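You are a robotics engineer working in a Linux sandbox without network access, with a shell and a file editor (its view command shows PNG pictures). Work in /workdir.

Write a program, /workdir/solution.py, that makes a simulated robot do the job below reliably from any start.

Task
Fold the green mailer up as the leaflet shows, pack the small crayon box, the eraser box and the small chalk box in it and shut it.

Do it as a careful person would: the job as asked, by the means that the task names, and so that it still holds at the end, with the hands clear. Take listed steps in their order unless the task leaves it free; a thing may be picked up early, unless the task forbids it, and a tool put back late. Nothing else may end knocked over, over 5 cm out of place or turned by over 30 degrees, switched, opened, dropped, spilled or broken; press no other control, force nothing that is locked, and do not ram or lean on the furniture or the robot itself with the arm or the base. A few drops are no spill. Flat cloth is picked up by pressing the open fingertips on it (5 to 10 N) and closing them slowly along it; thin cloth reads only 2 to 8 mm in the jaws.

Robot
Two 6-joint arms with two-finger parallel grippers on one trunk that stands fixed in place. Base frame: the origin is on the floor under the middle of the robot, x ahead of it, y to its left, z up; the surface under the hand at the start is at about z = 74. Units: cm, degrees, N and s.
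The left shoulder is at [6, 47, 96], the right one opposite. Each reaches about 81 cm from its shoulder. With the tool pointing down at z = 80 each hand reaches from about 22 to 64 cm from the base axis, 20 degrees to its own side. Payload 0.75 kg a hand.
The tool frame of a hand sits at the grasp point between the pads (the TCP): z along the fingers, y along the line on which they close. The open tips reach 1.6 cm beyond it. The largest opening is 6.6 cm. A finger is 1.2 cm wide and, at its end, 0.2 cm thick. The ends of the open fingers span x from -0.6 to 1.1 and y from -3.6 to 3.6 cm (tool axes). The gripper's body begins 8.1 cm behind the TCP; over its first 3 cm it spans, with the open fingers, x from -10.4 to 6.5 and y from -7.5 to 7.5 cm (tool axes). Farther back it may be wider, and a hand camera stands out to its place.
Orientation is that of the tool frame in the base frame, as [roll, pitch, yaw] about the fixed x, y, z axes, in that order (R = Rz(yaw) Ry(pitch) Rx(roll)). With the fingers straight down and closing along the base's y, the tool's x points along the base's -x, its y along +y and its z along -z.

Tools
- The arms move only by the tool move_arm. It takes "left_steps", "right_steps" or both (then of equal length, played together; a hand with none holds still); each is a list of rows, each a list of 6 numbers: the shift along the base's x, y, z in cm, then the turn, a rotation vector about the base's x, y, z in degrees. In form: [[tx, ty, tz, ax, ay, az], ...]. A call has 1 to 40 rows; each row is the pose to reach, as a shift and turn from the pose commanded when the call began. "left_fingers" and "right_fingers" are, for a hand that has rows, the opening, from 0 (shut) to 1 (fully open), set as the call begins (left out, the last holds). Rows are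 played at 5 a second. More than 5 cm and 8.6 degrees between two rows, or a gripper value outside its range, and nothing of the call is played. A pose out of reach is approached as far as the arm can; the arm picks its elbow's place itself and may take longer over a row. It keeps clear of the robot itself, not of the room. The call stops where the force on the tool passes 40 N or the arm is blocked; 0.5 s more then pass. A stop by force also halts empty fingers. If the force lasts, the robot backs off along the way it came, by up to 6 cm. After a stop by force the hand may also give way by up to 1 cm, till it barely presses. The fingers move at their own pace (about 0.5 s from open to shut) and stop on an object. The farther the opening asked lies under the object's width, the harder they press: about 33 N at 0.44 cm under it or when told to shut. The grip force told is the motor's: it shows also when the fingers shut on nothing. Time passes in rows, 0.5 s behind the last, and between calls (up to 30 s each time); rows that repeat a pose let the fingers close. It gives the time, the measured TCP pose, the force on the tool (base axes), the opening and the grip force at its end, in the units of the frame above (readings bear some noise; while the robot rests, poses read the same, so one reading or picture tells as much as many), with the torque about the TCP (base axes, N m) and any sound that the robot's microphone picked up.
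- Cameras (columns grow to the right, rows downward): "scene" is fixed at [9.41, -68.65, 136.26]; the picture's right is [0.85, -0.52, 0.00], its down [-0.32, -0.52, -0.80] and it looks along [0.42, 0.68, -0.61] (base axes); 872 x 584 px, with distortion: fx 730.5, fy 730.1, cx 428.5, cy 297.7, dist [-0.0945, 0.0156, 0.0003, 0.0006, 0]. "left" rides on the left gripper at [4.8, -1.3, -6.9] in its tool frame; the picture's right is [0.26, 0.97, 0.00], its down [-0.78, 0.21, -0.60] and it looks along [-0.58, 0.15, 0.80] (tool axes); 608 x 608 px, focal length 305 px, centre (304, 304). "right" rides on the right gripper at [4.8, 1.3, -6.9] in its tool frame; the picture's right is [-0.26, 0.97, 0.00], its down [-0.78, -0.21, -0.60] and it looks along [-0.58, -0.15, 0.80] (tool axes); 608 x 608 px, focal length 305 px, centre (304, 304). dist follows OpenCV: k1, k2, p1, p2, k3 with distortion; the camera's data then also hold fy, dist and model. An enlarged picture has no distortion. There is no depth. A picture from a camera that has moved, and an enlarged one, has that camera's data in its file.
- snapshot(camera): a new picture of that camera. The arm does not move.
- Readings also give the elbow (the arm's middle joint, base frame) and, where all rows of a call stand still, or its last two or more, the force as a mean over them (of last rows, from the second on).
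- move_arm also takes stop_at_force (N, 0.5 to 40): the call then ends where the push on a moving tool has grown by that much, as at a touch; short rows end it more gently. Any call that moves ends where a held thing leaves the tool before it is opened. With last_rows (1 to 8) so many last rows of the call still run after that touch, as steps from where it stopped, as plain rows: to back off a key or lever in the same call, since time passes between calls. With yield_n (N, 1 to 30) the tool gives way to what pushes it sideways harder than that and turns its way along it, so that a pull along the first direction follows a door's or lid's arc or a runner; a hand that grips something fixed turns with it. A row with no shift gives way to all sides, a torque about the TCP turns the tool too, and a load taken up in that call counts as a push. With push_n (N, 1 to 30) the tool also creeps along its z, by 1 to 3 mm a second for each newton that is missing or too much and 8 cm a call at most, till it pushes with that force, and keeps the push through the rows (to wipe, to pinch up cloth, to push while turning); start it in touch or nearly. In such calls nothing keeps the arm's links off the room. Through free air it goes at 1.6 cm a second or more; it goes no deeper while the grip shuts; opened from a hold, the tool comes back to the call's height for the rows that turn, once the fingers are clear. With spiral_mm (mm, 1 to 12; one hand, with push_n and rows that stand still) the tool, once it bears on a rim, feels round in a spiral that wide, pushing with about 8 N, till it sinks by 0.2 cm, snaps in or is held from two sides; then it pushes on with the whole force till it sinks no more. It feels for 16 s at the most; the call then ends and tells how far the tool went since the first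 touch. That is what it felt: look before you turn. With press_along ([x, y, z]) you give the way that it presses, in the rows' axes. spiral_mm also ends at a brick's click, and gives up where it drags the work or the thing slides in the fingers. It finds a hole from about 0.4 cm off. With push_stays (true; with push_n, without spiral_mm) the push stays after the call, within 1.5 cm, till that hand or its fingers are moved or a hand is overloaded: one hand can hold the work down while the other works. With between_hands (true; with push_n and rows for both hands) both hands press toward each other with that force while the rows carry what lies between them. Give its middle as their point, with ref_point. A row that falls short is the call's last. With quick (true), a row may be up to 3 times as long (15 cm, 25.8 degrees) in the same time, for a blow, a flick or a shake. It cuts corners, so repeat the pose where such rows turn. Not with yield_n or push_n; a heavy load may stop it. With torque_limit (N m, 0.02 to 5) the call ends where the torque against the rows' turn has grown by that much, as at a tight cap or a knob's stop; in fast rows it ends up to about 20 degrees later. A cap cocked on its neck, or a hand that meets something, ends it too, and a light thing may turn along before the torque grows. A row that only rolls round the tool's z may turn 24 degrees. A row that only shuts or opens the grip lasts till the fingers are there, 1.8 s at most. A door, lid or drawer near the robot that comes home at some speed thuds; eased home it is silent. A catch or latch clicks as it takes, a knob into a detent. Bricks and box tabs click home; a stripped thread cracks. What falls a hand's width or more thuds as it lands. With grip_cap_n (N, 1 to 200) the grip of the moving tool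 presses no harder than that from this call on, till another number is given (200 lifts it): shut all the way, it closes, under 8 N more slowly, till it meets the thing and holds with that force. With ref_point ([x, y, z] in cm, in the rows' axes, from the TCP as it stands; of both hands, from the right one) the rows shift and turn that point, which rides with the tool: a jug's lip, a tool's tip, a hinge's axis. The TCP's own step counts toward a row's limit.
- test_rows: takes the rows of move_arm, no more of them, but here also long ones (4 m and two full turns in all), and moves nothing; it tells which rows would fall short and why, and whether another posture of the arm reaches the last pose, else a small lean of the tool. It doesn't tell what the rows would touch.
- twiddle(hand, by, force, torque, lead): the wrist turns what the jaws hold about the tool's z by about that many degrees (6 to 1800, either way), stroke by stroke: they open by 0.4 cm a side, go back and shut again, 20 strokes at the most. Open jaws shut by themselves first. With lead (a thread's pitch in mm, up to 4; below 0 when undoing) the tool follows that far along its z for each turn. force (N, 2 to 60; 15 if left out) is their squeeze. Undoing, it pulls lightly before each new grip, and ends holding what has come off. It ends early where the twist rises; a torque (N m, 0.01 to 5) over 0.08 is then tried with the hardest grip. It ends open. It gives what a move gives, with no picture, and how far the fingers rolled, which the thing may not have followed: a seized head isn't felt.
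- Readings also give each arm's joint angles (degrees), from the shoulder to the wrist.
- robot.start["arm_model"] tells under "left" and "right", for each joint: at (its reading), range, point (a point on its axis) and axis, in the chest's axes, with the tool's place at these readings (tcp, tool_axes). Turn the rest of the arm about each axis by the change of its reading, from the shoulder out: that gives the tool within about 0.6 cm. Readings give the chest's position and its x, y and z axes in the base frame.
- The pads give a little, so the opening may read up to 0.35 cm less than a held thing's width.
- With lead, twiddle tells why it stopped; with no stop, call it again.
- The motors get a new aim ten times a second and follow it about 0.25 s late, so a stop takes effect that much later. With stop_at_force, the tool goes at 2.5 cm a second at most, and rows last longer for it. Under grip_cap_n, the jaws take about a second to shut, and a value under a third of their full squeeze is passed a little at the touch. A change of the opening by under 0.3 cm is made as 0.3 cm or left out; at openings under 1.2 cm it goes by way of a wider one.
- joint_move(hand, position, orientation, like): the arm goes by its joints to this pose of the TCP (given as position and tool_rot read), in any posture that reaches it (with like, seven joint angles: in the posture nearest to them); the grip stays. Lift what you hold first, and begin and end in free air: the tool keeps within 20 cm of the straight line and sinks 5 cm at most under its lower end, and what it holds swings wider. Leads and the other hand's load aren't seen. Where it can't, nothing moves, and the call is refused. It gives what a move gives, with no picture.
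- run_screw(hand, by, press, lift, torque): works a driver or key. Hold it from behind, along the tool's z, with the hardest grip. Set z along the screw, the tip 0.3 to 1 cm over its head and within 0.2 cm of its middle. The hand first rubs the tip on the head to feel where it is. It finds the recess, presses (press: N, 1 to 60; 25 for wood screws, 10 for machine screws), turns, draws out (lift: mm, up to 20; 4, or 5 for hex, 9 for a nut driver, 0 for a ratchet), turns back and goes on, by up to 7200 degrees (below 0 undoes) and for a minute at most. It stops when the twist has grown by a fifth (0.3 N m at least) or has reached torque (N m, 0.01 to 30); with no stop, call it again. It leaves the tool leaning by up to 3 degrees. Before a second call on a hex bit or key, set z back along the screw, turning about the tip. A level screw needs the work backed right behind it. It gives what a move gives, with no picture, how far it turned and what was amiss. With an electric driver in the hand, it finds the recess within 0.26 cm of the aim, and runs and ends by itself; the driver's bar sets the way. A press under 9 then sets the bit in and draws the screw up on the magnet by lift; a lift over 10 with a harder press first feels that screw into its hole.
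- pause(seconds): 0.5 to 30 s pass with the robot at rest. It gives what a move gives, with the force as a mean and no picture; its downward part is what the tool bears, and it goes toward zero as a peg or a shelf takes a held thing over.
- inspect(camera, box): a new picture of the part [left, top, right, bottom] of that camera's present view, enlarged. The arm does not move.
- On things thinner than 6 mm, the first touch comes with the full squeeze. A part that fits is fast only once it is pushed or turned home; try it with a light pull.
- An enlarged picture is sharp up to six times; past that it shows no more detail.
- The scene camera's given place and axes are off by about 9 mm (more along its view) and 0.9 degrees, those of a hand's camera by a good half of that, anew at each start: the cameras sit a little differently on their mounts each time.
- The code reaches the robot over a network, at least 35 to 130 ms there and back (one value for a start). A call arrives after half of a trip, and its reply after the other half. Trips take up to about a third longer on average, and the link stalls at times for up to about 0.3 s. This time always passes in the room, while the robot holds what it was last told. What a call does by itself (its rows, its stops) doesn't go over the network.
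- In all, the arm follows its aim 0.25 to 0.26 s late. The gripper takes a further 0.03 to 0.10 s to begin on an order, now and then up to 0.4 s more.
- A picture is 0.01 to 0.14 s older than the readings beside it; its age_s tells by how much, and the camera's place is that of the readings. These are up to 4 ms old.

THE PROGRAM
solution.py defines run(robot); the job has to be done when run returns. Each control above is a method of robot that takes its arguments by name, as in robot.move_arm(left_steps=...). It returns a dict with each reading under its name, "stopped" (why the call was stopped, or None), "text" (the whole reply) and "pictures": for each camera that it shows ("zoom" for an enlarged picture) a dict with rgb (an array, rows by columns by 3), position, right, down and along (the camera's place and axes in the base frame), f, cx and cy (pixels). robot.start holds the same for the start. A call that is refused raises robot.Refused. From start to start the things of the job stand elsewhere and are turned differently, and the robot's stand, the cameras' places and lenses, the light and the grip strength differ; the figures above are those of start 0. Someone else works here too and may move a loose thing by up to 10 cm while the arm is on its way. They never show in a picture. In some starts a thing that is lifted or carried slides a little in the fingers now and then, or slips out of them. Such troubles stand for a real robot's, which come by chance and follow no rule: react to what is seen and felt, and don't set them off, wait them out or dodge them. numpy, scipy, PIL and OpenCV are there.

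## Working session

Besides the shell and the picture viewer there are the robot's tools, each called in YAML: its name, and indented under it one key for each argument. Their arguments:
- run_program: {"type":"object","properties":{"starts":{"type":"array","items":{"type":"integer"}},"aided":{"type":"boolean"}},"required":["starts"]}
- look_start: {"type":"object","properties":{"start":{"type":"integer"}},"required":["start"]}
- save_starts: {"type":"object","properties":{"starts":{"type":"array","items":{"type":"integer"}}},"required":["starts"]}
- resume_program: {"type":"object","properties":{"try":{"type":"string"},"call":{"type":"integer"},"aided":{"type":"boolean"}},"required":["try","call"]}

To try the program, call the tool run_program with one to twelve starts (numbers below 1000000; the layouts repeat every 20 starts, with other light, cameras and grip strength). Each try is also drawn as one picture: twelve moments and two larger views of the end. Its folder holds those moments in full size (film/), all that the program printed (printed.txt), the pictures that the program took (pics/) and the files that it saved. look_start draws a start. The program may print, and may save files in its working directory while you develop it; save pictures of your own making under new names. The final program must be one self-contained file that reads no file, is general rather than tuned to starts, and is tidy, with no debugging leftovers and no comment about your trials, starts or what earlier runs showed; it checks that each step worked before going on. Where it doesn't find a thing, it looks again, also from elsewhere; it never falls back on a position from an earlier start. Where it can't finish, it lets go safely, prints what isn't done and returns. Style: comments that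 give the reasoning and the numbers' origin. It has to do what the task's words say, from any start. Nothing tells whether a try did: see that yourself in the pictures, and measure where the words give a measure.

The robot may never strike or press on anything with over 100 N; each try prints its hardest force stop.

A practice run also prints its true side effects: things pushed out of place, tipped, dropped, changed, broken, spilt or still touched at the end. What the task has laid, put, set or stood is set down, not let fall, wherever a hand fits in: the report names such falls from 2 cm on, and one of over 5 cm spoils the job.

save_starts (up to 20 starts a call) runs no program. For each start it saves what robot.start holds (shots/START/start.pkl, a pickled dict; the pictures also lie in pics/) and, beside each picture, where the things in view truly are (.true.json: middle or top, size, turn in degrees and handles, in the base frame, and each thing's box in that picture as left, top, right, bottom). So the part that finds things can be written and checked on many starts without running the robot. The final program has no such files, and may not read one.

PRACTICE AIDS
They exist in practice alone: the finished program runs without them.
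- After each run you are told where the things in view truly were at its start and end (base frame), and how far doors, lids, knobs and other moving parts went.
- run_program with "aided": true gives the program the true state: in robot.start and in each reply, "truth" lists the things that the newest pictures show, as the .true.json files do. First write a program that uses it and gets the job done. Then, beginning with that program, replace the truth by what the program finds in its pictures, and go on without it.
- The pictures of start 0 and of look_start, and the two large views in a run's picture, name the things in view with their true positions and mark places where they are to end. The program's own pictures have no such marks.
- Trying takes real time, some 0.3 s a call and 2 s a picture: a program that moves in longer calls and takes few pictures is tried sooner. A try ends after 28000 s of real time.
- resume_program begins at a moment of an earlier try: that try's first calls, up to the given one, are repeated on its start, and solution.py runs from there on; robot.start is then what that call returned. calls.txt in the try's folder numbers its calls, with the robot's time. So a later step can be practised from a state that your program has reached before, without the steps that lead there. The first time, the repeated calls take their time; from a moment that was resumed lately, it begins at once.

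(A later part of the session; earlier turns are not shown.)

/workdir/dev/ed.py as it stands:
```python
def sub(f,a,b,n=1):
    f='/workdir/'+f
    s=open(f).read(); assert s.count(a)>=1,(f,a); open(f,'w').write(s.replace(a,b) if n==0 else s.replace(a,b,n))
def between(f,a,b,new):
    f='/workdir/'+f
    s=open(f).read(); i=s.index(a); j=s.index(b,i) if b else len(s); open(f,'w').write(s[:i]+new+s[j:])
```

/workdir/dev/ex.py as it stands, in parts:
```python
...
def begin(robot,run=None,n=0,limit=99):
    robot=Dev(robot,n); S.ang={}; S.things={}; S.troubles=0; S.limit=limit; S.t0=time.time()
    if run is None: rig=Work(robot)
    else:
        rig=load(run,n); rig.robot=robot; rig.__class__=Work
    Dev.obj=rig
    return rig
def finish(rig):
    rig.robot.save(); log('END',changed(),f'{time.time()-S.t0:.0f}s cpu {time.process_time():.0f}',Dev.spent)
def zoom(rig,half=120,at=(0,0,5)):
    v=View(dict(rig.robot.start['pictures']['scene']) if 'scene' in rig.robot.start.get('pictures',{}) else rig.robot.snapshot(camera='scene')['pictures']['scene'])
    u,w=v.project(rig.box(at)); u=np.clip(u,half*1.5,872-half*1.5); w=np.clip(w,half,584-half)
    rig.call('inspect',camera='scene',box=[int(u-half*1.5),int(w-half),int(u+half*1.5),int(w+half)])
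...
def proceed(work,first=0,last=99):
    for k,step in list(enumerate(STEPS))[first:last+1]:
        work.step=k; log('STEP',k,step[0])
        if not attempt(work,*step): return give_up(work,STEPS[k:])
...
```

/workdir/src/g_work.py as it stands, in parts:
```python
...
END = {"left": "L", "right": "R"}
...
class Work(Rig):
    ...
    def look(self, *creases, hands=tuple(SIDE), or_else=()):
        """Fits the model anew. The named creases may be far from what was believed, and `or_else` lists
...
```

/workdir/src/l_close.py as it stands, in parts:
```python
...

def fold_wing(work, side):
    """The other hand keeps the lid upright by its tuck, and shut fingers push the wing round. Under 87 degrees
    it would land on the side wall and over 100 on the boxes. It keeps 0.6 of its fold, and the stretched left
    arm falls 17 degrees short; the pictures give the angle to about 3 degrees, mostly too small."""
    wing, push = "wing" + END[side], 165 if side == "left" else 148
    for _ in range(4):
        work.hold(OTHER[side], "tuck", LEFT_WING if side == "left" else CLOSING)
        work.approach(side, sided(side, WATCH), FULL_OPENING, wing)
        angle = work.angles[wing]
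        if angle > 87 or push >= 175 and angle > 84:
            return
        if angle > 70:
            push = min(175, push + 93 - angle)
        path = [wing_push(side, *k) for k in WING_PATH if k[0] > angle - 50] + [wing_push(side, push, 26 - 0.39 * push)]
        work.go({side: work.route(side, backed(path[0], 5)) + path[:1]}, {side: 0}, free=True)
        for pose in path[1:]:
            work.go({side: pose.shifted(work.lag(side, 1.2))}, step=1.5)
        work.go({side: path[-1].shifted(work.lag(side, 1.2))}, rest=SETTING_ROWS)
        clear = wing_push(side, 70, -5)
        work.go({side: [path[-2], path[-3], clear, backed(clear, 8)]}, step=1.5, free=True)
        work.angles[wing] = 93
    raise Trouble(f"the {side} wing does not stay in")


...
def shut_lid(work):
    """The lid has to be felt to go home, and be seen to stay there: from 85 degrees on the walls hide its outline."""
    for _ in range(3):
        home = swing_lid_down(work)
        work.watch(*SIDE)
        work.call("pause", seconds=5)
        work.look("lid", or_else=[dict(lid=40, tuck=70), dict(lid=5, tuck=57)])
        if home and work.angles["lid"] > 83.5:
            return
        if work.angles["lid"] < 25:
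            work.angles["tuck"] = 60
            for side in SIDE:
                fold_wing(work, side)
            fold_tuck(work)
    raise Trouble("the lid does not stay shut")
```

```bash
cd /workdir && cat > /tmp/e.py <<'E'
from ed import *
sub('src/l_close.py','''def fold_wing(work, side):
    """The other hand keeps the lid upright by its tuck, and shut fingers push the wing round. Under 87 degrees
    it would land on the side wall and over 100 on the boxes. It keeps 0.6 of its fold, and the stretched left
    arm falls 17 degrees short; the pictures give the angle to about 3 degrees, mostly too small."""
    wing, push = "wing" + END[side], 165 if side == "left" else 148
    for _ in range(4):
''','''def fold_wing(work, side, least=None):
    """The other hand keeps the lid upright by its tuck, and shut fingers push the wing round. Under 87 degrees
    it would land on the side wall and over 105 on the boxes. It keeps 0.6 of its fold, and the stretched left
    arm falls 17 degrees short. The pictures give the right wing's angle to 3 degrees, but the left one's up
    to 12 too small, so less counts as enough there. `least` asks for more at the first look."""
    wing, (push, enough) = "wing" + END[side], (165, 79) if side == "left" else (148, 87)
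    for needed in (least or enough, enough, enough, enough):
''')
sub('src/l_close.py','''        if angle > 87 or push >= 175 and angle > 84:
''','''        if angle > needed:
''')
sub('src/l_close.py','''    """The lid has to be felt to go home, and be seen to stay there: from 85 degrees on the walls hide its outline."""
    for _ in range(3):
''','''    """The lid has to be felt to go home, and be seen to stay there: from 85 degrees on the walls hide its outline.
    Each time that it is held up, the wings have to look further in to be spared another push."""
    for least in (88, 92, 96):
''')
sub('src/l_close.py','''                fold_wing(work, side)
            fold_tuck''','''                fold_wing(work, side, least)
            fold_tuck''')
E
dev/py /tmp/e.py && cat > solution.py <<'E'
import sys; sys.path.insert(0,'/workdir/dev')
from ex import *
def run(robot):
    work=begin(robot,limit=6)
    try: proceed(work)
    except SystemExit: pass
    zoom(work,80); finish(work)
E
sed -n '/^def fold_wing/,/^def backstop/p' src/l_close.py
```

```text
def fold_wing(work, side, least=None):
    """The other hand keeps the lid upright by its tuck, and shut fingers push the wing round. Under 87 degrees
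    it would land on the side wall and over 105 on the boxes. It keeps 0.6 of its fold, and the stretched left
    arm falls 17 degrees short. The pictures give the right wing's angle to 3 degrees, but the left one's up
    to 12 too small, so less counts as enough there. `least` asks for more at the first look."""
    wing, (push, enough) = "wing" + END[side], (165, 79) if side == "left" else (148, 87)
    for needed in (least or enough, enough, enough, enough):
        work.hold(OTHER[side], "tuck", LEFT_WING if side == "left" else CLOSING)
        work.approach(side, sided(side, WATCH), FULL_OPENING, wing)
        angle = work.angles[wing]
        if angle > needed:
            return
        if angle > 70:
            push = min(175, push + 93 - angle)
        path = [wing_push(side, *k) for k in WING_PATH if k[0] > angle - 50] + [wing_push(side, push, 26 - 0.39 * push)]
        work.go({side: work.route(side, backed(path[0], 5)) + path[:1]}, {side: 0}, free=True)
        for pose in path[1:]:
            work.go({side: pose.shifted(work.lag(side, 1.2))}, step=1.5)
        work.go({side: path[-1].shifted(work.lag(side, 1.2))}, rest=SETTING_ROWS)
        clear = wing_push(side, 70, -5)
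        work.go({side: [path[-2], path[-3], clear, backed(clear, 8)]}, step=1.5, free=True)
        work.angles[wing] = 93
    raise Trouble(f"the {side} wing does not stay in")


def backstop(y):
```

run_program:
  starts: [74,85,94,96,123,130]
  aided: true

```text
start 74: the program ran to its end; ended at 1049 s after 528 calls; force stops 0; side effects: none; picture: runs/090_start74/film.png
truly, at the start (base frame, cm): green mailer middle [33.2, -15.7, 74.1], turned -94.0 degrees; small crayon box middle [46.6, 25.6, 75.2], turned 93.0 degrees; green mailer inside top [33.6, -15.7, 74.3], turned -94.0 degrees; eraser box middle [55.2, 25.5, 75.2], turned 93.0 degrees; small chalk box middle [63.2, 25.5, 75.2], turned 93.0 degrees; green mailer left inner wall middle [34.5, 2.9, 74.1], turned to -0.0 degrees (shut 90.0, open 0.0); green mailer front wall middle [25.2, -15.1, 74.1], turned to -0.0 degrees (shut 90.0, open 0.0); green mailer back wall middle [41.2, -16.3, 74.1], turned to -0.0 degrees (shut 90.0, open 0.0); green mailer left outer wall middle [34.0, -3.5, 74.1], turned to -0.0 degrees (shut 90.0, open 0.0); green mailer left wall top middle [34.3, -0.2, 74.1], turned to -0.0 degrees (shut 90.0, open 0.0); green mailer left front ear middle [26.1, -3.9, 74.1], turned to -0.0 degrees (shut 90.0, open 0.0); green mailer left back ear middle [41.9, -5.0, 74.1], turned to 0.0 degrees (shut 90.0, open 0.0); green mailer right outer wall middle [32.3, -27.9, 74.1], turned to -0.0 degrees (shut 90.0, open 0.0); green mailer right front ear middle [24.5, -26.4, 74.1], turned to -0.0 degrees (shut 90.0, open 0.0); green mailer right back ear middle [40.3, -27.5, 74.1], turned to 0.0 degrees (shut 90.0, open 0.0); green mailer lid middle [49.1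, -16.8, 74.1], turned to -0.0 degrees (shut 90.0, open 0.0)
truly, at the end (base frame, cm): green mailer middle [33.5, -10.4, 74.1], turned -74.0 degrees; green mailer right wall top middle [36.0, -19.0, 79.9], turned to 93.9 degrees (shut 90.0, open 0.0); green mailer left wall top middle [30.9, -1.7, 79.9], turned to 93.8 degrees (shut 90.0, open 0.0); green mailer right outer wall middle [36.1, -19.3, 77.1], turned to 89.5 degrees (shut 90.0, open 0.0); green mailer left outer wall middle [30.8, -1.4, 77.1], turned to 89.5 degrees (shut 90.0, open 0.0); green mailer right inner wall middle [35.9, -18.7, 77.1], turned to 85.4 degrees (shut 90.0, open 0.0); green mailer right lid wing middle [35.8, -18.0, 77.6], turned to 95.4 degrees (shut 90.0, open 0.0); green mailer left inner wall middle [31.0, -2.1, 77.1], turned to 85.5 degrees (shut 90.0, open 0.0); green mailer left lid wing middle [31.3, -2.6, 77.6], turned to 92.4 degrees (shut 90.0, open 0.0); green mailer lid middle [33.5, -10.4, 79.7], turned to 91.5 degrees (shut 90.0, open 0.0); green mailer front wall middle [28.5, -11.8, 77.0], turned to 89.3 degrees (shut 90.0, open 0.0); green mailer back wall middle [38.3, -8.9, 77.1], turned to 91.2 degrees (shut 90.0, open 0.0); day cup middle [51.0, -52.4, 75.5], turned -90.0 degrees; day cup middle [58.0, -50.3, 75.5], turned -90.0 degrees; day cup middle [51.0, -59.7, 75.5], turned -90.0 degrees; supply tray middle [55.2, 25.5, 74.5], turned 90.0 degrees
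truly, parts that move: green mailer left inner wall turns from 90 (shut) to 0 (open) degrees: -0 at the start, -0 to 110.4 on the way, 85.5 at the end; green mailer front wall turns from 90 (shut) to 0 (open) degrees: -0 at the start, -0 to 142.6 on the way, 89.3 at the end; green mailer back wall turns from 90 (shut) to 0 (open) degrees: -0 at the start, -0.1 to 139.8 on the way, 91.2 at the end; green mailer left outer wall turns from 90 (shut) to 0 (open) degrees: -0 at the start, -0 to 90.5 on the way, 89.5 at the end; green mailer left wall top turns from 90 (shut) to 0 (open) degrees: -0 at the start, -0 to 99.5 on the way, 93.8 at the end; green mailer left front ear turns from 90 (shut) to 0 (open) degrees: -0 at the start, -12.9 to 149.7 on the way, 89.4 at the end; green mailer left back ear turns from 90 (shut) to 0 (open) degrees: 0 at the start, -1.1 to 135.6 on the way, 89.5 at the end; green mailer right outer wall turns from 90 (shut) to 0 (open) degrees: -0 at the start, -0 to 90.5 on the way, 89.5 at the end

start 85: the program ran to its end; ended at 1142 s after 569 calls; force stops 0; side effects: none; picture: runs/090_start85/film.png
truly, at the start (base frame, cm): green mailer middle [39.0, -13.7, 74.1], turned -60.0 degrees; small crayon box middle [53.8, 33.5, 75.2], turned -33.0 degrees; green mailer inside top [39.3, -13.5, 74.3], turned -60.0 degrees; eraser box middle [48.7, 26.5, 75.2], turned -33.0 degrees; small chalk box middle [44.0, 20.1, 75.2], turned -33.0 degrees; green mailer front wall middle [32.1, -17.7, 74.1], turned to 0.0 degrees (shut 90.0, open 0.0); green mailer left outer wall middle [32.8, -3.1, 74.1], turned to -0.0 degrees (shut 90.0, open 0.0); green mailer left front ear middle [26.5, -8.0, 74.1], turned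 to -0.0 degrees (shut 90.0, open 0.0); green mailer left wall top middle [31.1, -0.3, 74.1], turned to -0.0 degrees (shut 90.0, open 0.0); green mailer back wall middle [45.9, -9.6, 74.1], turned to -0.0 degrees (shut 90.0, open 0.0); green mailer left back ear middle [40.1, 0.0, 74.1], turned to 0.0 degrees (shut 90.0, open 0.0); green mailer left inner wall middle [29.5, 2.4, 74.1], turned to -0.0 degrees (shut 90.0, open 0.0); supply tray middle [48.7, 26.5, 74.5], turned -36.0 degrees; green mailer right front ear middle [37.8, -27.4, 74.1], turned to -0.0 degrees (shut 90.0, open 0.0); green mailer right outer wall middle [45.2, -24.2, 74.1], turned to -0.0 degrees (shut 90.0, open 0.0); green mailer lid middle [52.7, -5.6, 74.1], turned to -0.0 degrees (shut 90.0, open 0.0)
truly, at the end (base frame, cm): green mailer middle [33.0, -12.3, 74.1], turned -84.0 degrees; small crayon box middle [33.5, -12.1, 75.1], turned 6.0 degrees; green mailer inside top [33.4, -12.2, 74.3], turned -84.0 degrees; eraser box middle [35.0, -17.9, 75.1], turned 9.0 degrees; small chalk box middle [33.3, -7.3, 75.1], turned 6.0 degrees; green mailer tuck flap middle [35.6, -12.0, 91.9], turned to 30.0 degrees (shut 90.0, open 0.0); green mailer left lid wing middle [34.8, -3.9, 84.7], turned to 91.1 degrees (shut 90.0, open 0.0); green mailer right lid wing middle [36.4, -20.0, 84.7], turned to 93.1 degrees (shut 90.0, open 0.0); green mailer lid middle [37.7, -11.8, 84.9], turned to 7.4 degrees (shut 90.0, open 0.0); green mailer right wall top middle [33.9, -21.2, 79.9], turned to 93.4 degrees (shut 90.0, open 0.0); green mailer left wall top middle [32.2, -3.3, 79.9], turned to 93.6 degrees (shut 90.0, open 0.0); green mailer left back ear middle [35.1, -3.0, 76.9], turned to 89.4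 degrees (shut 90.0, open 0.0); green mailer right outer wall middle [33.9, -21.6, 77.1], turned to 89.5 degrees (shut 90.0, open 0.0); green mailer left outer wall middle [32.1, -2.9, 77.1], turned to 89.5 degrees (shut 90.0, open 0.0); green mailer right inner wall middle [33.9, -20.8, 77.1], turned to 85.9 degrees (shut 90.0, open 0.0); green mailer left inner wall middle [32.2, -3.7, 77.1], turned to 85.7 degrees (shut 90.0, open 0.0)
truly, parts that move: green mailer front wall turns from 90 (shut) to 0 (open) degrees: 0 at the start, 0 to 141.8 on the way, 89.9 at the end; green mailer left outer wall turns from 90 (shut) to 0 (open) degrees: -0 at the start, -0 to 90.5 on the way, 89.5 at the end; green mailer left front ear turns from 90 (shut) to 0 (open) degrees: -0 at the start, -11.2 to 152.9 on the way, 89.4 at the end; green mailer left wall top turns from 90 (shut) to 0 (open) degrees: -0 at the start, -0 to 99.5 on the way, 93.6 at the end; green mailer back wall turns from 90 (shut) to 0 (open) degrees: -0 at the start, -0.1 to 138.6 on the way, 89.1 at the end; green mailer left back ear turns from 90 (shut) to 0 (open) degrees: 0 at the start, -1.1 to 135.1 on the way, 89.4 at the end; green mailer left inner wall turns from 90 (shut) to 0 (open) degrees: -0 at the start, -0 to 109.1 on the way, 85.7 at the end; green mailer right front ear turns from 90 (shut) to 0 (open) degrees: -0 at the start, -11.2 to 146.1 on the way, 89.4 at the end
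Trouble at 'shut the lid': the mailer has moved
Trouble at 'shut the lid': a pose is out of reach
Trouble at 'shut the lid': a pose is out of reach
Trouble at 'shut the lid': a pose is out of reach
Trouble at 'shut the lid': a pose is out of reach
Trouble at 'shut the lid': a pose is out of reach
Not done: shut the lid

start 94: the program ran to its end; ended at 986 s after 504 calls; force stops 0; side effects: none; picture: runs/090_start94/film.png
truly, at the start (base frame, cm): green mailer middle [33.2, -15.7, 74.1], turned -94.0 degrees; small crayon box middle [46.6, 25.6, 75.2], turned 93.0 degrees; green mailer inside top [33.6, -15.7, 74.3], turned -94.0 degrees; eraser box middle [55.2, 25.5, 75.2], turned 93.0 degrees; small chalk box middle [63.2, 25.5, 75.2], turned 93.0 degrees; green mailer left outer wall middle [34.0, -3.5, 74.1], turned to -0.0 degrees (shut 90.0, open 0.0); green mailer front wall middle [25.2, -15.1, 74.1], turned to -0.0 degrees (shut 90.0, open 0.0); green mailer back wall middle [41.2, -16.3, 74.1], turned to -0.0 degrees (shut 90.0, open 0.0); green mailer left inner wall middle [34.5, 2.9, 74.1], turned to -0.0 degrees (shut 90.0, open 0.0); green mailer left front ear middle [26.1, -3.9, 74.1], turned to -0.0 degrees (shut 90.0, open 0.0); green mailer left back ear middle [41.9, -5.0, 74.1], turned to 0.0 degrees (shut 90.0, open 0.0); green mailer left wall top middle [34.3, -0.3, 74.1], turned to -0.0 degrees (shut 90.0, open 0.0); green mailer right outer wall middle [32.3, -27.9, 74.1], turned to -0.0 degrees (shut 90.0, open 0.0); green mailer lid middle [49.1, -16.8, 74.1], turned to -0.0 degrees (shut 90.0, open 0.0); green mailer right front ear middle [24.5, -26.4, 74.1], turned to -0.0 degrees (shut 90.0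, open 0.0); green mailer right back ear middle [40.3, -27.5, 74.1], turned to 0.0 degrees (shut 90.0, open 0.0)
truly, at the end (base frame, cm): green mailer middle [33.7, -10.0, 74.1], turned -73.0 degrees; green mailer left wall top middle [31.0, -1.4, 79.9], turned to 93.7 degrees (shut 90.0, open 0.0); green mailer right wall top middle [36.3, -18.6, 79.9], turned to 93.5 degrees (shut 90.0, open 0.0); green mailer left outer wall middle [30.9, -1.1, 77.1], turned to 89.5 degrees (shut 90.0, open 0.0); green mailer right outer wall middle [36.4, -19.0, 77.1], turned to 89.5 degrees (shut 90.0, open 0.0); green mailer left inner wall middle [31.2, -1.7, 77.1], turned to 85.6 degrees (shut 90.0, open 0.0); green mailer right inner wall middle [36.2, -18.3, 77.1], turned to 85.8 degrees (shut 90.0, open 0.0); green mailer left lid wing middle [31.4, -2.2, 77.6], turned to 92.2 degrees (shut 90.0, open 0.0); green mailer right lid wing middle [36.1, -17.7, 77.6], turned to 94.2 degrees (shut 90.0, open 0.0); green mailer right front ear middle [33.5, -19.5, 76.9], turned to 89.4 degrees (shut 90.0, open 0.0); green mailer lid middle [33.7, -10.0, 79.7], turned to 91.5 degrees (shut 90.0, open 0.0); green mailer back wall middle [38.5, -8.5, 77.1], turned to 91.1 degrees (shut 90.0, open 0.0); green mailer tuck flap middle [29.0, -11.4, 76.9], turned to 88.0 degrees (shut 90.0, open 0.0); green mailer front wall middle [28.7, -11.5, 77.0], turned to 89.3 degrees (shut 90.0, open 0.0); day cup middle [51.0, -52.4, 75.5], turned -90.0 degrees; day cup middle [58.0, -50.3, 75.5], turned -90.0 degrees
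truly, parts that move: green mailer left outer wall turns from 90 (shut) to 0 (open) degrees: -0 at the start, -0.1 to 90.5 on the way, 89.5 at the end; green mailer front wall turns from 90 (shut) to 0 (open) degrees: -0 at the start, -0 to 142.7 on the way, 89.3 at the end; green mailer back wall turns from 90 (shut) to 0 (open) degrees: -0 at the start, -0.1 to 138.2 on the way, 91.1 at the end; green mailer left inner wall turns from 90 (shut) to 0 (open) degrees: -0 at the start, -0 to 110.3 on the way, 85.6 at the end; green mailer left front ear turns from 90 (shut) to 0 (open) degrees: -0 at the start, -13.1 to 151 on the way, 89.4 at the end; green mailer left back ear turns from 90 (shut) to 0 (open) degrees: 0 at the start, -1.2 to 134.1 on the way, 89.5 at the end; green mailer left wall top turns from 90 (shut) to 0 (open) degrees: -0 at the start, -0 to 99.5 on the way, 93.7 at the end; green mailer right outer wall turns from 90 (shut) to 0 (open) degrees: -0 at the start, -0.1 to 90.5 on the way, 89.5 at the end
Trouble at 'pack the crayon box': the crayon box is not where it was

start 96: the program ran to its end; ended at 1059 s after 524 calls; force stops 0; side effects: none; picture: runs/090_start96/film.png
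truly, at the start (base frame, cm): green mailer middle [34.5, -13.4, 74.1], turned -51.0 degrees; small crayon box middle [35.4, 15.9, 75.2], turned 131.0 degrees; green mailer inside top [34.9, -13.1, 74.3], turned -51.0 degrees; eraser box middle [42.1, 21.3, 75.2], turned 131.0 degrees; small chalk box middle [48.4, 26.3, 75.2], turned 131.0 degrees; green mailer back wall middle [40.9, -8.4, 74.1], turned to -0.0 degrees (shut 90.0, open 0.0); supply tray middle [42.1, 21.3, 74.5], turned 128.0 degrees; green mailer left outer wall middle [26.9, -3.8, 74.1], turned to -0.0 degrees (shut 90.0, open 0.0); green mailer front wall middle [28.3, -18.4, 74.1], turned to 0.0 degrees (shut 90.0, open 0.0); green mailer left back ear middle [33.7, 0.3, 74.1], turned to 0.0 degrees (shut 90.0, open 0.0); green mailer left front ear middle [21.4, -9.5, 74.1], turned to -0.0 degrees (shut 90.0, open 0.0); green mailer left wall top middle [24.9, -1.3, 74.1], turned to -0.0 degrees (shut 90.0, open 0.0); green mailer lid middle [47.0, -3.5, 74.1], turned to -0.0 degrees (shut 90.0, open 0.0); green mailer right outer wall middle [42.2, -23.0, 74.1], turned to -0.0 degrees (shut 90.0, open 0.0); green mailer right back ear middle [47.7, -17.3, 74.1], turned to 0.0 degrees (shut 90.0, open 0.0); green mailer left inner wall middle [22.9, 1.2, 74.1], turned to -0.0 degrees (shut 90.0, open 0.0)
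truly, at the end (base frame, cm): green mailer left wall top middle [31.3, -1.6, 79.9], turned to 93.8 degrees (shut 90.0, open 0.0); green mailer right wall top middle [36.5, -18.8, 79.9], turned to 93.3 degrees (shut 90.0, open 0.0); green mailer left outer wall middle [31.3, -1.2, 77.1], turned to 89.5 degrees (shut 90.0, open 0.0); green mailer right outer wall middle [36.6, -19.2, 77.1], turned to 89.5 degrees (shut 90.0, open 0.0); green mailer left inner wall middle [31.5, -1.9, 77.1], turned to 85.5 degrees (shut 90.0, open 0.0); green mailer right inner wall middle [36.4, -18.5, 77.1], turned to 85.9 degrees (shut 90.0, open 0.0); green mailer left front ear middle [28.5, -2.4, 76.9], turned to 89.4 degrees (shut 90.0, open 0.0); green mailer left lid wing middle [31.7, -2.5, 77.6], turned to 93.8 degrees (shut 90.0, open 0.0); green mailer right lid wing middle [36.3, -17.8, 77.6], turned to 95.8 degrees (shut 90.0, open 0.0); green mailer lid middle [34.0, -10.2, 79.7], turned to 91.5 degrees (shut 90.0, open 0.0); supply tray middle [42.1, 21.3, 74.5], turned 128.0 degrees; green mailer tuck flap middle [29.3, -11.6, 76.9], turned to 88.0 degrees (shut 90.0, open 0.0); green mailer back wall middle [38.8, -8.7, 77.1], turned to 91.2 degrees (shut 90.0, open 0.0); green mailer front wall middle [29.0, -11.7, 77.0], turned to 89.3 degrees (shut 90.0, open 0.0); day cup middle [46.0, -57.4, 75.5], turned -90.0 degrees; day cup middle [53.0, -55.3, 75.5], turned -90.0 degrees
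truly, parts that move: green mailer back wall turns from 90 (shut) to 0 (open) degrees: -0 at the start, -0.1 to 138.9 on the way, 91.2 at the end; green mailer left outer wall turns from 90 (shut) to 0 (open) degrees: -0 at the start, -0 to 90.5 on the way, 89.5 at the end; green mailer front wall turns from 90 (shut) to 0 (open) degrees: 0 at the start, 0 to 142.7 on the way, 89.3 at the end; green mailer left back ear turns from 90 (shut) to 0 (open) degrees: 0 at the start, -1.2 to 134.3 on the way, 89.5 at the end; green mailer left front ear turns from 90 (shut) to 0 (open) degrees: -0 at the start, -13 to 149.7 on the way, 89.4 at the end; green mailer left wall top turns from 90 (shut) to 0 (open) degrees: -0 at the start, -0 to 99.4 on the way, 93.8 at the end; green mailer lid turns from 90 (shut) to 0 (open) degrees: -0 at the start, -2 to 91.5 on the way, 91.5 at the end; green mailer right outer wall turns from 90 (shut) to 0 (open) degrees: -0 at the start, -0 to 90.5 on the way, 89.5 at the end

start 123: the program ran to its end; ended at 1008 s after 549 calls; force stops 0; side effects: none; picture: runs/090_start123/film.png
truly, at the start (base frame, cm): green mailer middle [37.0, -20.0, 74.1], turned -102.0 degrees; small crayon box middle [51.8, 23.3, 75.2], turned -27.0 degrees; green mailer inside top [37.3, -20.1, 74.3], turned -102.0 degrees; eraser box middle [47.4, 15.9, 75.2], turned -27.0 degrees; small chalk box middle [43.4, 9.0, 75.2], turned -27.0 degrees; green mailer back wall middle [44.9, -21.6, 74.1], turned to -0.0 degrees (shut 90.0, open 0.0); green mailer front wall middle [29.1, -18.4, 74.1], turned to 0.0 degrees (shut 90.0, open 0.0); green mailer left outer wall middle [39.4, -8.0, 74.1], turned to -0.0 degrees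 (shut 90.0, open 0.0); green mailer left back ear middle [46.9, -10.6, 74.1], turned to 0.0 degrees (shut 90.0, open 0.0); green mailer left front ear middle [31.5, -7.4, 74.1], turned to -0.0 degrees (shut 90.0, open 0.0); green mailer left wall top middle [40.0, -4.9, 74.1], turned to -0.0 degrees (shut 90.0, open 0.0); green mailer right outer wall middle [34.5, -32.0, 74.1], turned to -0.0 degrees (shut 90.0, open 0.0); green mailer right back ear middle [42.5, -32.6, 74.1], turned to 0.0 degrees (shut 90.0, open 0.0); green mailer right front ear middle [27.0, -29.5, 74.1], turned to -0.0 degrees (shut 90.0, open 0.0); green mailer lid middle [52.6, -23.2, 74.1], turned to -0.0 degrees (shut 90.0, open 0.0); green mailer left inner wall middle [40.7, -1.8, 74.1], turned to -0.0 degrees (shut 90.0, open 0.0)
truly, at the end (base frame, cm): green mailer middle [33.4, -10.9, 74.1], turned -73.0 degrees; green mailer right wall top middle [36.0, -19.5, 79.9], turned to 93.6 degrees (shut 90.0, open 0.0); green mailer left wall top middle [30.7, -2.2, 79.9], turned to 93.8 degrees (shut 90.0, open 0.0); green mailer right outer wall middle [36.1, -19.8, 77.1], turned to 89.5 degrees (shut 90.0, open 0.0); green mailer left outer wall middle [30.6, -1.9, 77.1], turned to 89.5 degrees (shut 90.0, open 0.0); green mailer right inner wall middle [35.9, -19.1, 77.1], turned to 85.7 degrees (shut 90.0, open 0.0); green mailer right lid wing middle [35.9, -18.5, 77.6], turned to 93.6 degrees (shut 90.0, open 0.0); green mailer left inner wall middle [30.8, -2.6, 77.1], turned to 85.4 degrees (shut 90.0, open 0.0); green mailer left lid wing middle [31.0, -3.1, 77.6], turned to 92.4 degrees (shut 90.0, open 0.0); green mailer lid middle [33.4, -10.8, 79.7], turned to 91.5 degrees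 (shut 90.0, open 0.0); green mailer front wall middle [28.4, -12.4, 77.0], turned to 89.2 degrees (shut 90.0, open 0.0); green mailer back wall middle [38.2, -9.3, 77.1], turned to 91.2 degrees (shut 90.0, open 0.0); supply tray middle [47.4, 15.9, 74.5], turned -30.0 degrees; day cup middle [51.0, -62.4, 75.5], turned -90.0 degrees; day cup middle [58.0, -60.3, 75.5], turned -90.0 degrees; mailer leaflet middle [76.8, -23.3, 87.3], turned -95.0 degrees
truly, parts that move: green mailer back wall turns from 90 (shut) to 0 (open) degrees: -0 at the start, -0.2 to 139.2 on the way, 91.2 at the end; green mailer front wall turns from 90 (shut) to 0 (open) degrees: 0 at the start, 0 to 142.5 on the way, 89.2 at the end; green mailer left outer wall turns from 90 (shut) to 0 (open) degrees: -0 at the start, -0.1 to 90.5 on the way, 89.5 at the end; green mailer left back ear turns from 90 (shut) to 0 (open) degrees: 0 at the start, -1.1 to 137.3 on the way, 89.5 at the end; green mailer left front ear turns from 90 (shut) to 0 (open) degrees: -0 at the start, -12.5 to 150.7 on the way, 89.4 at the end; green mailer left wall top turns from 90 (shut) to 0 (open) degrees: -0 at the start, -0 to 99.5 on the way, 93.8 at the end; green mailer right outer wall turns from 90 (shut) to 0 (open) degrees: -0 at the start, -0 to 90.4 on the way, 89.5 at the end; green mailer right back ear turns from 90 (shut) to 0 (open) degrees: 0 at the start, -21.5 to 136 on the way, 89.4 at the end

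start 130: the program ran to its end; ended at 1047 s after 512 calls; force stops 0; side effects: none; picture: runs/090_start130/film.png
truly, at the start (base frame, cm): green mailer middle [29.8, -20.5, 74.1], turned -75.0 degrees; small crayon box middle [41.5, 9.4, 75.2], turned -133.0 degrees; green mailer inside top [30.2, -20.4, 74.3], turned -75.0 degrees; eraser box middle [35.6, 15.6, 75.2], turned -133.0 degrees; small chalk box middle [30.1, 21.4, 75.2], turned -133.0 degrees; supply tray middle [35.6, 15.6, 74.5], turned -136.0 degrees; green mailer left inner wall middle [25.2, -2.5, 74.1], turned to -0.0 degrees (shut 90.0, open 0.0); green mailer back wall middle [37.7, -18.5, 74.1], turned to -0.0 degrees (shut 90.0, open 0.0); green mailer left wall top middle [26.0, -5.5, 74.1], turned to -0.0 degrees (shut 90.0, open 0.0); green mailer left outer wall middle [26.8, -8.7, 74.1], turned to -0.0 degrees (shut 90.0, open 0.0); green mailer left back ear middle [34.7, -7.7, 74.1], turned to 0.0 degrees (shut 90.0, open 0.0); green mailer front wall middle [22.1, -22.5, 74.1], turned to 0.0 degrees (shut 90.0, open 0.0); green mailer left lid wing middle [42.7, -6.5, 74.1], turned to 0.0 degrees (shut 90.0, open 0.0); green mailer left front ear middle [19.4, -11.6, 74.1], turned to -0.0 degrees (shut 90.0, open 0.0); green mailer lid middle [45.3, -16.5, 74.1], turned to -0.0 degrees (shut 90.0, open 0.0); green mailer right back ear middle [40.3, -29.4, 74.1], turned to 0.0 degrees (shut 90.0, open 0.0)
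truly, at the end (base frame, cm): green mailer middle [33.0, -10.2, 74.1], turned -71.0 degrees; green mailer left wall top middle [30.0, -1.7, 79.9], turned to 93.8 degrees (shut 90.0, open 0.0); green mailer right wall top middle [35.9, -18.7, 79.9], turned to 93.4 degrees (shut 90.0, open 0.0); green mailer right outer wall middle [36.0, -19.1, 77.1], turned to 89.5 degrees (shut 90.0, open 0.0); green mailer left outer wall middle [29.9, -1.4, 77.1], turned to 89.5 degrees (shut 90.0, open 0.0); green mailer right inner wall middle [35.8, -18.4, 77.1], turned to 85.8 degrees (shut 90.0, open 0.0); green mailer left inner wall middle [30.1, -2.1, 77.1], turned to 85.5 degrees (shut 90.0, open 0.0); green mailer right lid wing middle [35.7, -17.9, 77.6], turned to 91.1 degrees (shut 90.0, open 0.0); green mailer right front ear middle [33.1, -19.7, 76.9], turned to 89.4 degrees (shut 90.0, open 0.0); green mailer left lid wing middle [30.4, -2.5, 77.6], turned to 91.7 degrees (shut 90.0, open 0.0); supply tray middle [35.6, 15.6, 74.5], turned -136.0 degrees; green mailer lid middle [33.0, -10.2, 79.7], turned to 91.5 degrees (shut 90.0, open 0.0); green mailer tuck flap middle [28.3, -11.8, 76.9], turned to 88.1 degrees (shut 90.0, open 0.0); green mailer front wall middle [28.1, -11.9, 77.0], turned to 89.2 degrees (shut 90.0, open 0.0); green mailer back wall middle [37.8, -8.6, 77.1], turned to 91.2 degrees (shut 90.0, open 0.0); mailer leaflet middle [70.5, -27.1, 87.3], turned -98.0 degrees
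truly, parts that move: green mailer left inner wall turns from 90 (shut) to 0 (open) degrees: -0 at the start, -0.1 to 110.1 on the way, 85.5 at the end; green mailer back wall turns from 90 (shut) to 0 (open) degrees: -0 at the start, -0.2 to 137.6 on the way, 91.2 at the end; green mailer left wall top turns from 90 (shut) to 0 (open) degrees: -0 at the start, -0 to 99.5 on the way, 93.8 at the end; green mailer left outer wall turns from 90 (shut) to 0 (open) degrees: -0 at the start, -0 to 90.5 on the way, 89.5 at the end; green mailer left back ear turns from 90 (shut) to 0 (open) degrees: 0 at the start, -1.2 to 134.7 on the way, 89.5 at the end; green mailer front wall turns from 90 (shut) to 0 (open) degrees: 0 at the start, 0 to 142.4 on the way, 89.2 at the end; green mailer left lid wing turns from 90 (shut) to 0 (open) degrees: 0 at the start, 0 to 157 on the way, 91.7 at the end; green mailer left front ear turns from 90 (shut) to 0 (open) degrees: -0 at the start, -12.5 to 150.3 on the way, 89.4 at the end
```

```bash
cd /workdir && cp solution.py dev/harness_full.py && cp old/solution_088.py solution.py && cat dev/lg; dev/lg 200 090 85 | sed -n '/STEP 10/,$p' | grep -v "^ *$" | cut -c1-190 | tail -90
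```

```text
#!/bin/bash
# lg width run-prefix [start]
cd /workdir/runs; d=$(ls -d [0-9]* | tail -1); [ -n "$2" ] && d=$(ls -d $2*_start${3:-*} | head -1); echo $d; sed -E 's/  */ /g; s/\[ /[/g; s/ \]/]/g; s/np.float64//g; s/\. / /g; s/\.\]/]/g; s/-0([] ])/0\1/g; /(lay_in|take|make_room|leave_m)/!s/ (crayon|eraser|chalk|supply)\([^)]*\)//g' $d/log.txt | cut -c1-${1:-230}
[428] fold_wing:40 l e[-0.8 1 0.1] F[0 6 -2] w0.0 wingL=56
[429] fold_wing:40 l e[-0.3 0.3 0] F[1 4 -2] w0.0 wingL=102 mailer(33.6,-9.8,74.3,-100,1)
[430] fold_wing:40 l e[-0.1 0 -0.1] F[-5 -3 1] w0.0 wingL=125
[431] fold_wing:40 l e[0.1 -0.1 0.1] F[-4 -3 1] w0.0 wingL=157 mailer(34.0,-9.7,74.3,-102,2)
[432] fold_wing:41 l e[0 -0.1 -0.2] F[0 -1 2] w0.0 
[433] fold_wing:43 wingL=92
[436] LOOK fold_wing:31 2 395 0.95 moved [0.1 0.2] 0 off [-0.65 -0.57] -0.4 {'wingL': (93, 92), 'topR': (78, 94), 'innerR': (95, 86)}
[436] STEP 12 fold the right wing in
[437] open_and_leave:108 r e[0 0 0] F[2 -2 1] w3.5 tuck=1 mailer(34.1,-9.7,74.1,-102,0)
[443] LOOK hold:129 3 723 0.86 moved [-0.2 0.1] -1 off [-0.5 -0.41] -1.0 {'topL': (86, 94), 'topR': (78, 94), 'innerR': (95, 86)}
[445] shut_on_card:113 l e[0.1 0 0] F[-2 -3 1] w0.2 
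[446] hold:135 l e[0.1 0.3 0.6] F[1 4 6] w0.2 
[447] hold:142 l e[-0.1 0.2 0.5] F[1 5 -1] w0.2 lid=1 mailer(34.1,-10.5,74.2,-76,0)
[450] LOOK fold_wing:31 2 438 0.96 moved [0.1 0.6] 0 off [-0.76 -0.24] -0.3 {'topL': (86, 94), 'innerL': (92, 85), 'topR': (78, 94), 'wingR': (4, 0)}
[452] fold_wing:40 r e[0 0 -0.1] F[0 6 -2] w0.0 
[453] fold_wing:40 r e[0.4 0.3 -0.1] F[2 6 -2] w0.0 wingR=16 mailer(33.5,-10.5,74.1,-78,0)
[454] fold_wing:40 r e[0.7 0.5 -0.1] F[2 6 0] w0.0 wingR=48
[455] fold_wing:40 r e[0.4 0.1 -0.1] F[2 3 -2] w0.0 wingR=104
[456] fold_wing:40 r e[0.1 -0.1 -0.1] F[1 2 -2] w0.0 wingR=137 mailer(33.5,-10.7,74.1,-76,0)
[457] fold_wing:40 r e[-0.1 -0.1 0] F[1 -4 1] w0.0 wingR=160
[458] fold_wing:41 r e[-0.2 -0.1 0.1] F[0 -2 2] w0.0 
[459] fold_wing:43 wingR=93
[462] LOOK fold_wing:31 2 393 0.96 moved [0 -0.5] 1 off [-0.63 -0.2] -0.8 {'topL': (85, 94), 'innerL': (93, 85), 'topR': (78, 94), 'innerR': (95, 86), 'wingR': (93, 93)}
[462] STEP 13 fold the tuck
[463] open_and_leave:108 l e[0 0 0.2] F[3 2 -3] w3.48 
[469] LOOK hold:129 3 750 0.86 moved [0 0] 1 off [-0.64 -0.17] -0.3 {'topL': (84, 94), 'innerL': (93, 85), 'topR': (77, 94), 'innerR': (95, 86)}
[471] shut_on_card:113 r e[0 0 0] F[0 3 0] w0.2 
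[472] hold:135 r e[-0.1 0.2 0.4] F[1 0 5] w0.2 lid=-2
[475] LOOK fold_tuck:69 2 381 0.97 moved [0 0] 0 off [-0.61 -0.27] -0.3 {'topL': (84, 94), 'innerL': (93, 85), 'topR': (76, 94), 'innerR': (95, 86)}
[477] set_backstop:56 l e[-0.1 -0.1 -0.1] F[7 4 -3] w0.0 
[479] fold_tuck:72 r e[-0.3 -0.1 0.4] F[2 -5 7] w0.2 lid=6 tuck=100 mailer(34.1,-10.4,74.2,-71,0)
[480] fold_tuck:73 r e[-0.3 0 0] F[0 -1 0] w0.2 lid=4 tuck=66
[481] open_and_leave:108 r e[0 0.2 0] F[1 -3 2] w2.0 tuck=58
[484] LOOK fold_tuck:76 2 330 0.80 moved [-0.2 1.1] 3 off [0 0.05] 0.2 {'tuck': (61, 58), 'topL': (84, 94), 'innerL': (93, 86), 'innerR': (95, 86)}
[484] STEP 14 shut the lid
[485] set_backstop:55 mailer(33.7,-10.5,74.1,-70,0)
[486] set_backstop:56 l e[0 -0.1 -0.1] F[6 5 -3] w0.0 
[488] swing_lid_down:114 r e[0.1 0.1 0.3] F[-3 7 3] w4.32 tuck=77
[489] swing_lid_down:116 r e[0.1 0.1 0.5] F[-2 5 5] w4.32 tuck=100
[490] swing_lid_down:116 r e[0.1 0.1 0.6] F[-3 3 4] w4.32 lid=12 tuck=114
[491] swing_lid_down:116 r e[0.2 0.3 0.5] F[-3 5 4] w4.18 back=91 tuck=126 mailer(33.2,-10.7,74.1,-71,0)
[492] swing_lid_down:116 r e[0.1 0.5 0.6] F[-3 5 2] w4.16 tuck=131 mailer(32.7,-10.9,74.1,-72,0)
[493] swing_lid_down:116 r e[0.2 0.7 0.8] F[-2 6 4] w4.16 lid=19
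[494] swing_lid_down:116 r e[0.1 0.7 0.9] F[-2 5 5] w4.16 lid=26
[495] swing_lid_down:116 r e[0.1 0.6 0.9] F[-1 3 6] w4.2 lid=34
[496] swing_lid_down:122 r e[0.1 1.1 1] F[3 0 10] w4.28 lid=38 tuck=134
[497] swing_lid_down:127 r e[0.2 0.7 0.5] F[2 -2 6] w4.86 lid=1 mailer(29.6,-12.0,74.1,-72,0)
[498] swing_lid_down:132 r e[0.1 0.8 1.1] F[1 0 16] w4.82 
[498] press 0.43
[499] swing_lid_down:137 tuck=102 mailer(26.7,-13.0,79.0,-73,14)
[501] watch:103 lid=7 tuck=80 mailer(30.6,-14.7,74.1,-68,0)
[505] LOOK shut_lid:150 3 621 0.91 [542, 562, 452] moved [3.2 -5.3] 3 off [-0.6 -0.29] -0.6 {'lid': (6, 7), 'topL': (83, 94), 'innerL': (93, 86), 'topR': (76, 93), 'innerR': (95, 86)}
[509] LOOK hold:129 3 626 0.83 moved [-0.1 0.1] 0 off [-0.51 -0.13] -0.5 {'tuck': (61, 80), 'topL': (83, 94), 'topR': (76, 93), 'innerR': (95, 86)}
[511] shut_on_card:113 r e[0 0.2 0.1] F[0 -2 0] w0.2 tuck=64
[512] hold:135 r e[0 0.3 0.6] F[-1 -4 5] w0.2 lid=4 tuck=3 mailer(30.6,-14.7,74.6,-68,5)
[513] hold:142 r e[-0.2 -0.1 0] F[0 3 -3] w0.2 tuck=16 mailer(30.1,-8.9,75.9,-101,19)
[516] LOOK fold_wing:31 2 261 0.68 moved [0.5 -2.4] -1 off [0.66 -1.17] -1.2 {'lid': (-7, 4), 'tuck': (7, 17), 'topL': (83, 94), 'innerL': (93, 86), 'wingL': (95, 91), 'topR': (76, 93), 'inn
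[517] open_and_leave:108 r e[0 -0.1 0] F[-1 3 -2] w3.5 tuck=22 mailer(30.0,-8.9,75.5,-101,15)
[518] open_and_leave:109 lid=7 tuck=30 mailer(33.0,-12.3,74.1,-84,0)
[523] LOOK hold:129 3 605 0.92 moved [2.1 2.1] 18 off [-0.61 -0.29] -0.6 {'front': (88, 90), 'tuck': (16, 30), 'topL': (82, 94), 'innerL': (93, 86), 'topR': (76, 93)}
[523] TROUBLE the mailer has moved
[524] open_and_leave:108 l e[0 0 0] F[-3 -3 1] w5.0 
[526] open_and_leave:108 r e[0 0 0] F[0 3 -1] w6.6 
[528] LOOK recover:165 1 282 0.96 moved [-0.1 -0.1] 0 off [-0.74 -0.24] -0.7 {'lid': (6, 7), 'tuck': (27, 30), 'topL': (81, 94), 'innerL': (93, 86), 'topR': (75, 93)}
[532] LOOK recover:167 3 649 0.94 moved [0 0] 0 off [-0.71 -0.24] -0.6 {'tuck': (31, 30), 'earFL': (78, 89), 'topL': (75, 94), 'innerL': (95, 86), 'topR': (71, 93), 'innerR': (97, 86), 'wing
[533] NOTE left hand out of reach, approached as far as the arm can: row 18 (row 18: joint 2 at its end (1 is at the shoulder); short by 2.3 cm and 0.0 degrees)
[533] TROUBLE a pose is out of reach
[534] open_and_leave:108 l e[0 0 0] F[-6 -6 2] w0.0 
[536] LOOK recover:165 1 248 0.96 moved [-0.1 0.2] 0 off [-0.53 -0.15] -0.7 {'back': (93, 89), 'lid': (3, 7), 'earFL': (77, 89), 'topL': (75, 94), 'innerL': (95, 86), 'topR': (71, 93), 'inne
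[540] LOOK recover:167 3 677 0.92 moved [0.1 -0.1] 0 off [-0.66 -0.23] -0.6 {'tuck': (28, 30), 'earFL': (78, 89), 'topL': (75, 94), 'innerL': (96, 86), 'topR': (67, 93), 'innerR': (97, 86), 
[541] NOTE left hand out of reach, approached as far as the arm can: row 18 (row 18: joint 2 at its end (1 is at the shoulder); short by 2.5 cm and 0.0 degrees)
[541] TROUBLE a pose is out of reach
[542] open_and_leave:108 l e[0 0 0] F[-6 -5 2] w0.0 
[544] LOOK recover:165 1 262 0.97 moved [-0.1 0.1] 0 off [-0.57 -0.16] -0.7 {'back': (92, 89), 'lid': (4, 7), 'earFL': (78, 89), 'topL': (75, 94), 'innerL': (96, 86), 'topR': (67, 93), 'inne
[548] LOOK recover:167 3 677 0.93 moved [0 -0.1] 0 off [-0.68 -0.21] -0.7 {'tuck': (33, 30), 'earFL': (78, 89), 'topL': (70, 94), 'innerL': (97, 86), 'topR': (70, 93), 'innerR': (99, 86), 'w
[549] NOTE left hand out of reach, approached as far as the arm can: row 18 (row 18: joint 2 at its end (1 is at the shoulder); short by 2.4 cm and 0.0 degrees)
[549] TROUBLE a pose is out of reach
[550] open_and_leave:108 l e[0 0 0] F[-6 -6 2] w0.0 
[552] LOOK recover:165 1 258 0.96 moved [0 0.1] 0 off [-0.56 -0.16] -0.7 {'back': (93, 89), 'lid': (4, 7), 'topL': (70, 94), 'innerL': (97, 86), 'topR': (70, 93), 'innerR': (99, 86), 'wingR'
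[556] LOOK recover:167 3 692 0.93 moved [0.1 -0.1] 0 off [-0.65 -0.23] -0.5 {'tuck': (28, 30), 'earFL': (78, 89), 'topL': (68, 94), 'innerL': (98, 86), 'wingL': (106, 91), 'topR': (67, 93), 
[557] NOTE left hand out of reach, approached as far as the arm can: row 18 (row 18: joint 2 at its end (1 is at the shoulder); short by 2.4 cm and 0.0 degrees)
[557] TROUBLE a pose is out of reach
[558] open_and_leave:108 l e[0 0 0] F[-5 -5 2] w0.0 
[560] LOOK recover:165 1 249 0.97 moved [-0.1 0.1] 0 off [-0.55 -0.16] -0.7 {'back': (92, 89), 'lid': (4, 7), 'earFL': (78, 89), 'topL': (68, 94), 'innerL': (98, 86), 'wingL': (106, 91), 'to
[564] LOOK recover:167 3 671 0.93 moved [0 -0.1] 0 off [-0.67 -0.19] -0.5 {'tuck': (32, 30), 'earFL': (78, 89), 'topL': (69, 94), 'innerL': (99, 86), 'wingL': (112, 91), 'topR': (70, 93), 'i
[565] NOTE left hand out of reach, approached as far as the arm can: row 18 (row 18: joint 2 at its end (1 is at the shoulder); short by 1.9 cm and 0.0 degrees)
[565] TROUBLE a pose is out of reach
[566] open_and_leave:108 l e[0 0 0] F[-6 -6 2] w0.0 
[568] give_up:49 l e[0.1 0 0.2] F[-5 -7 -1] w0.0 | r e[0.1 -0.2 -0.2] F[1 0 -3] w6.6 
[569] END 1883s cpu 55 {'move_arm': array([384 , 1610.57]), 'snapshot': array([179 , 189.78]), 'pause': array([5 , 29.16]), 'inspect': array([1 , 1.25])}
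```

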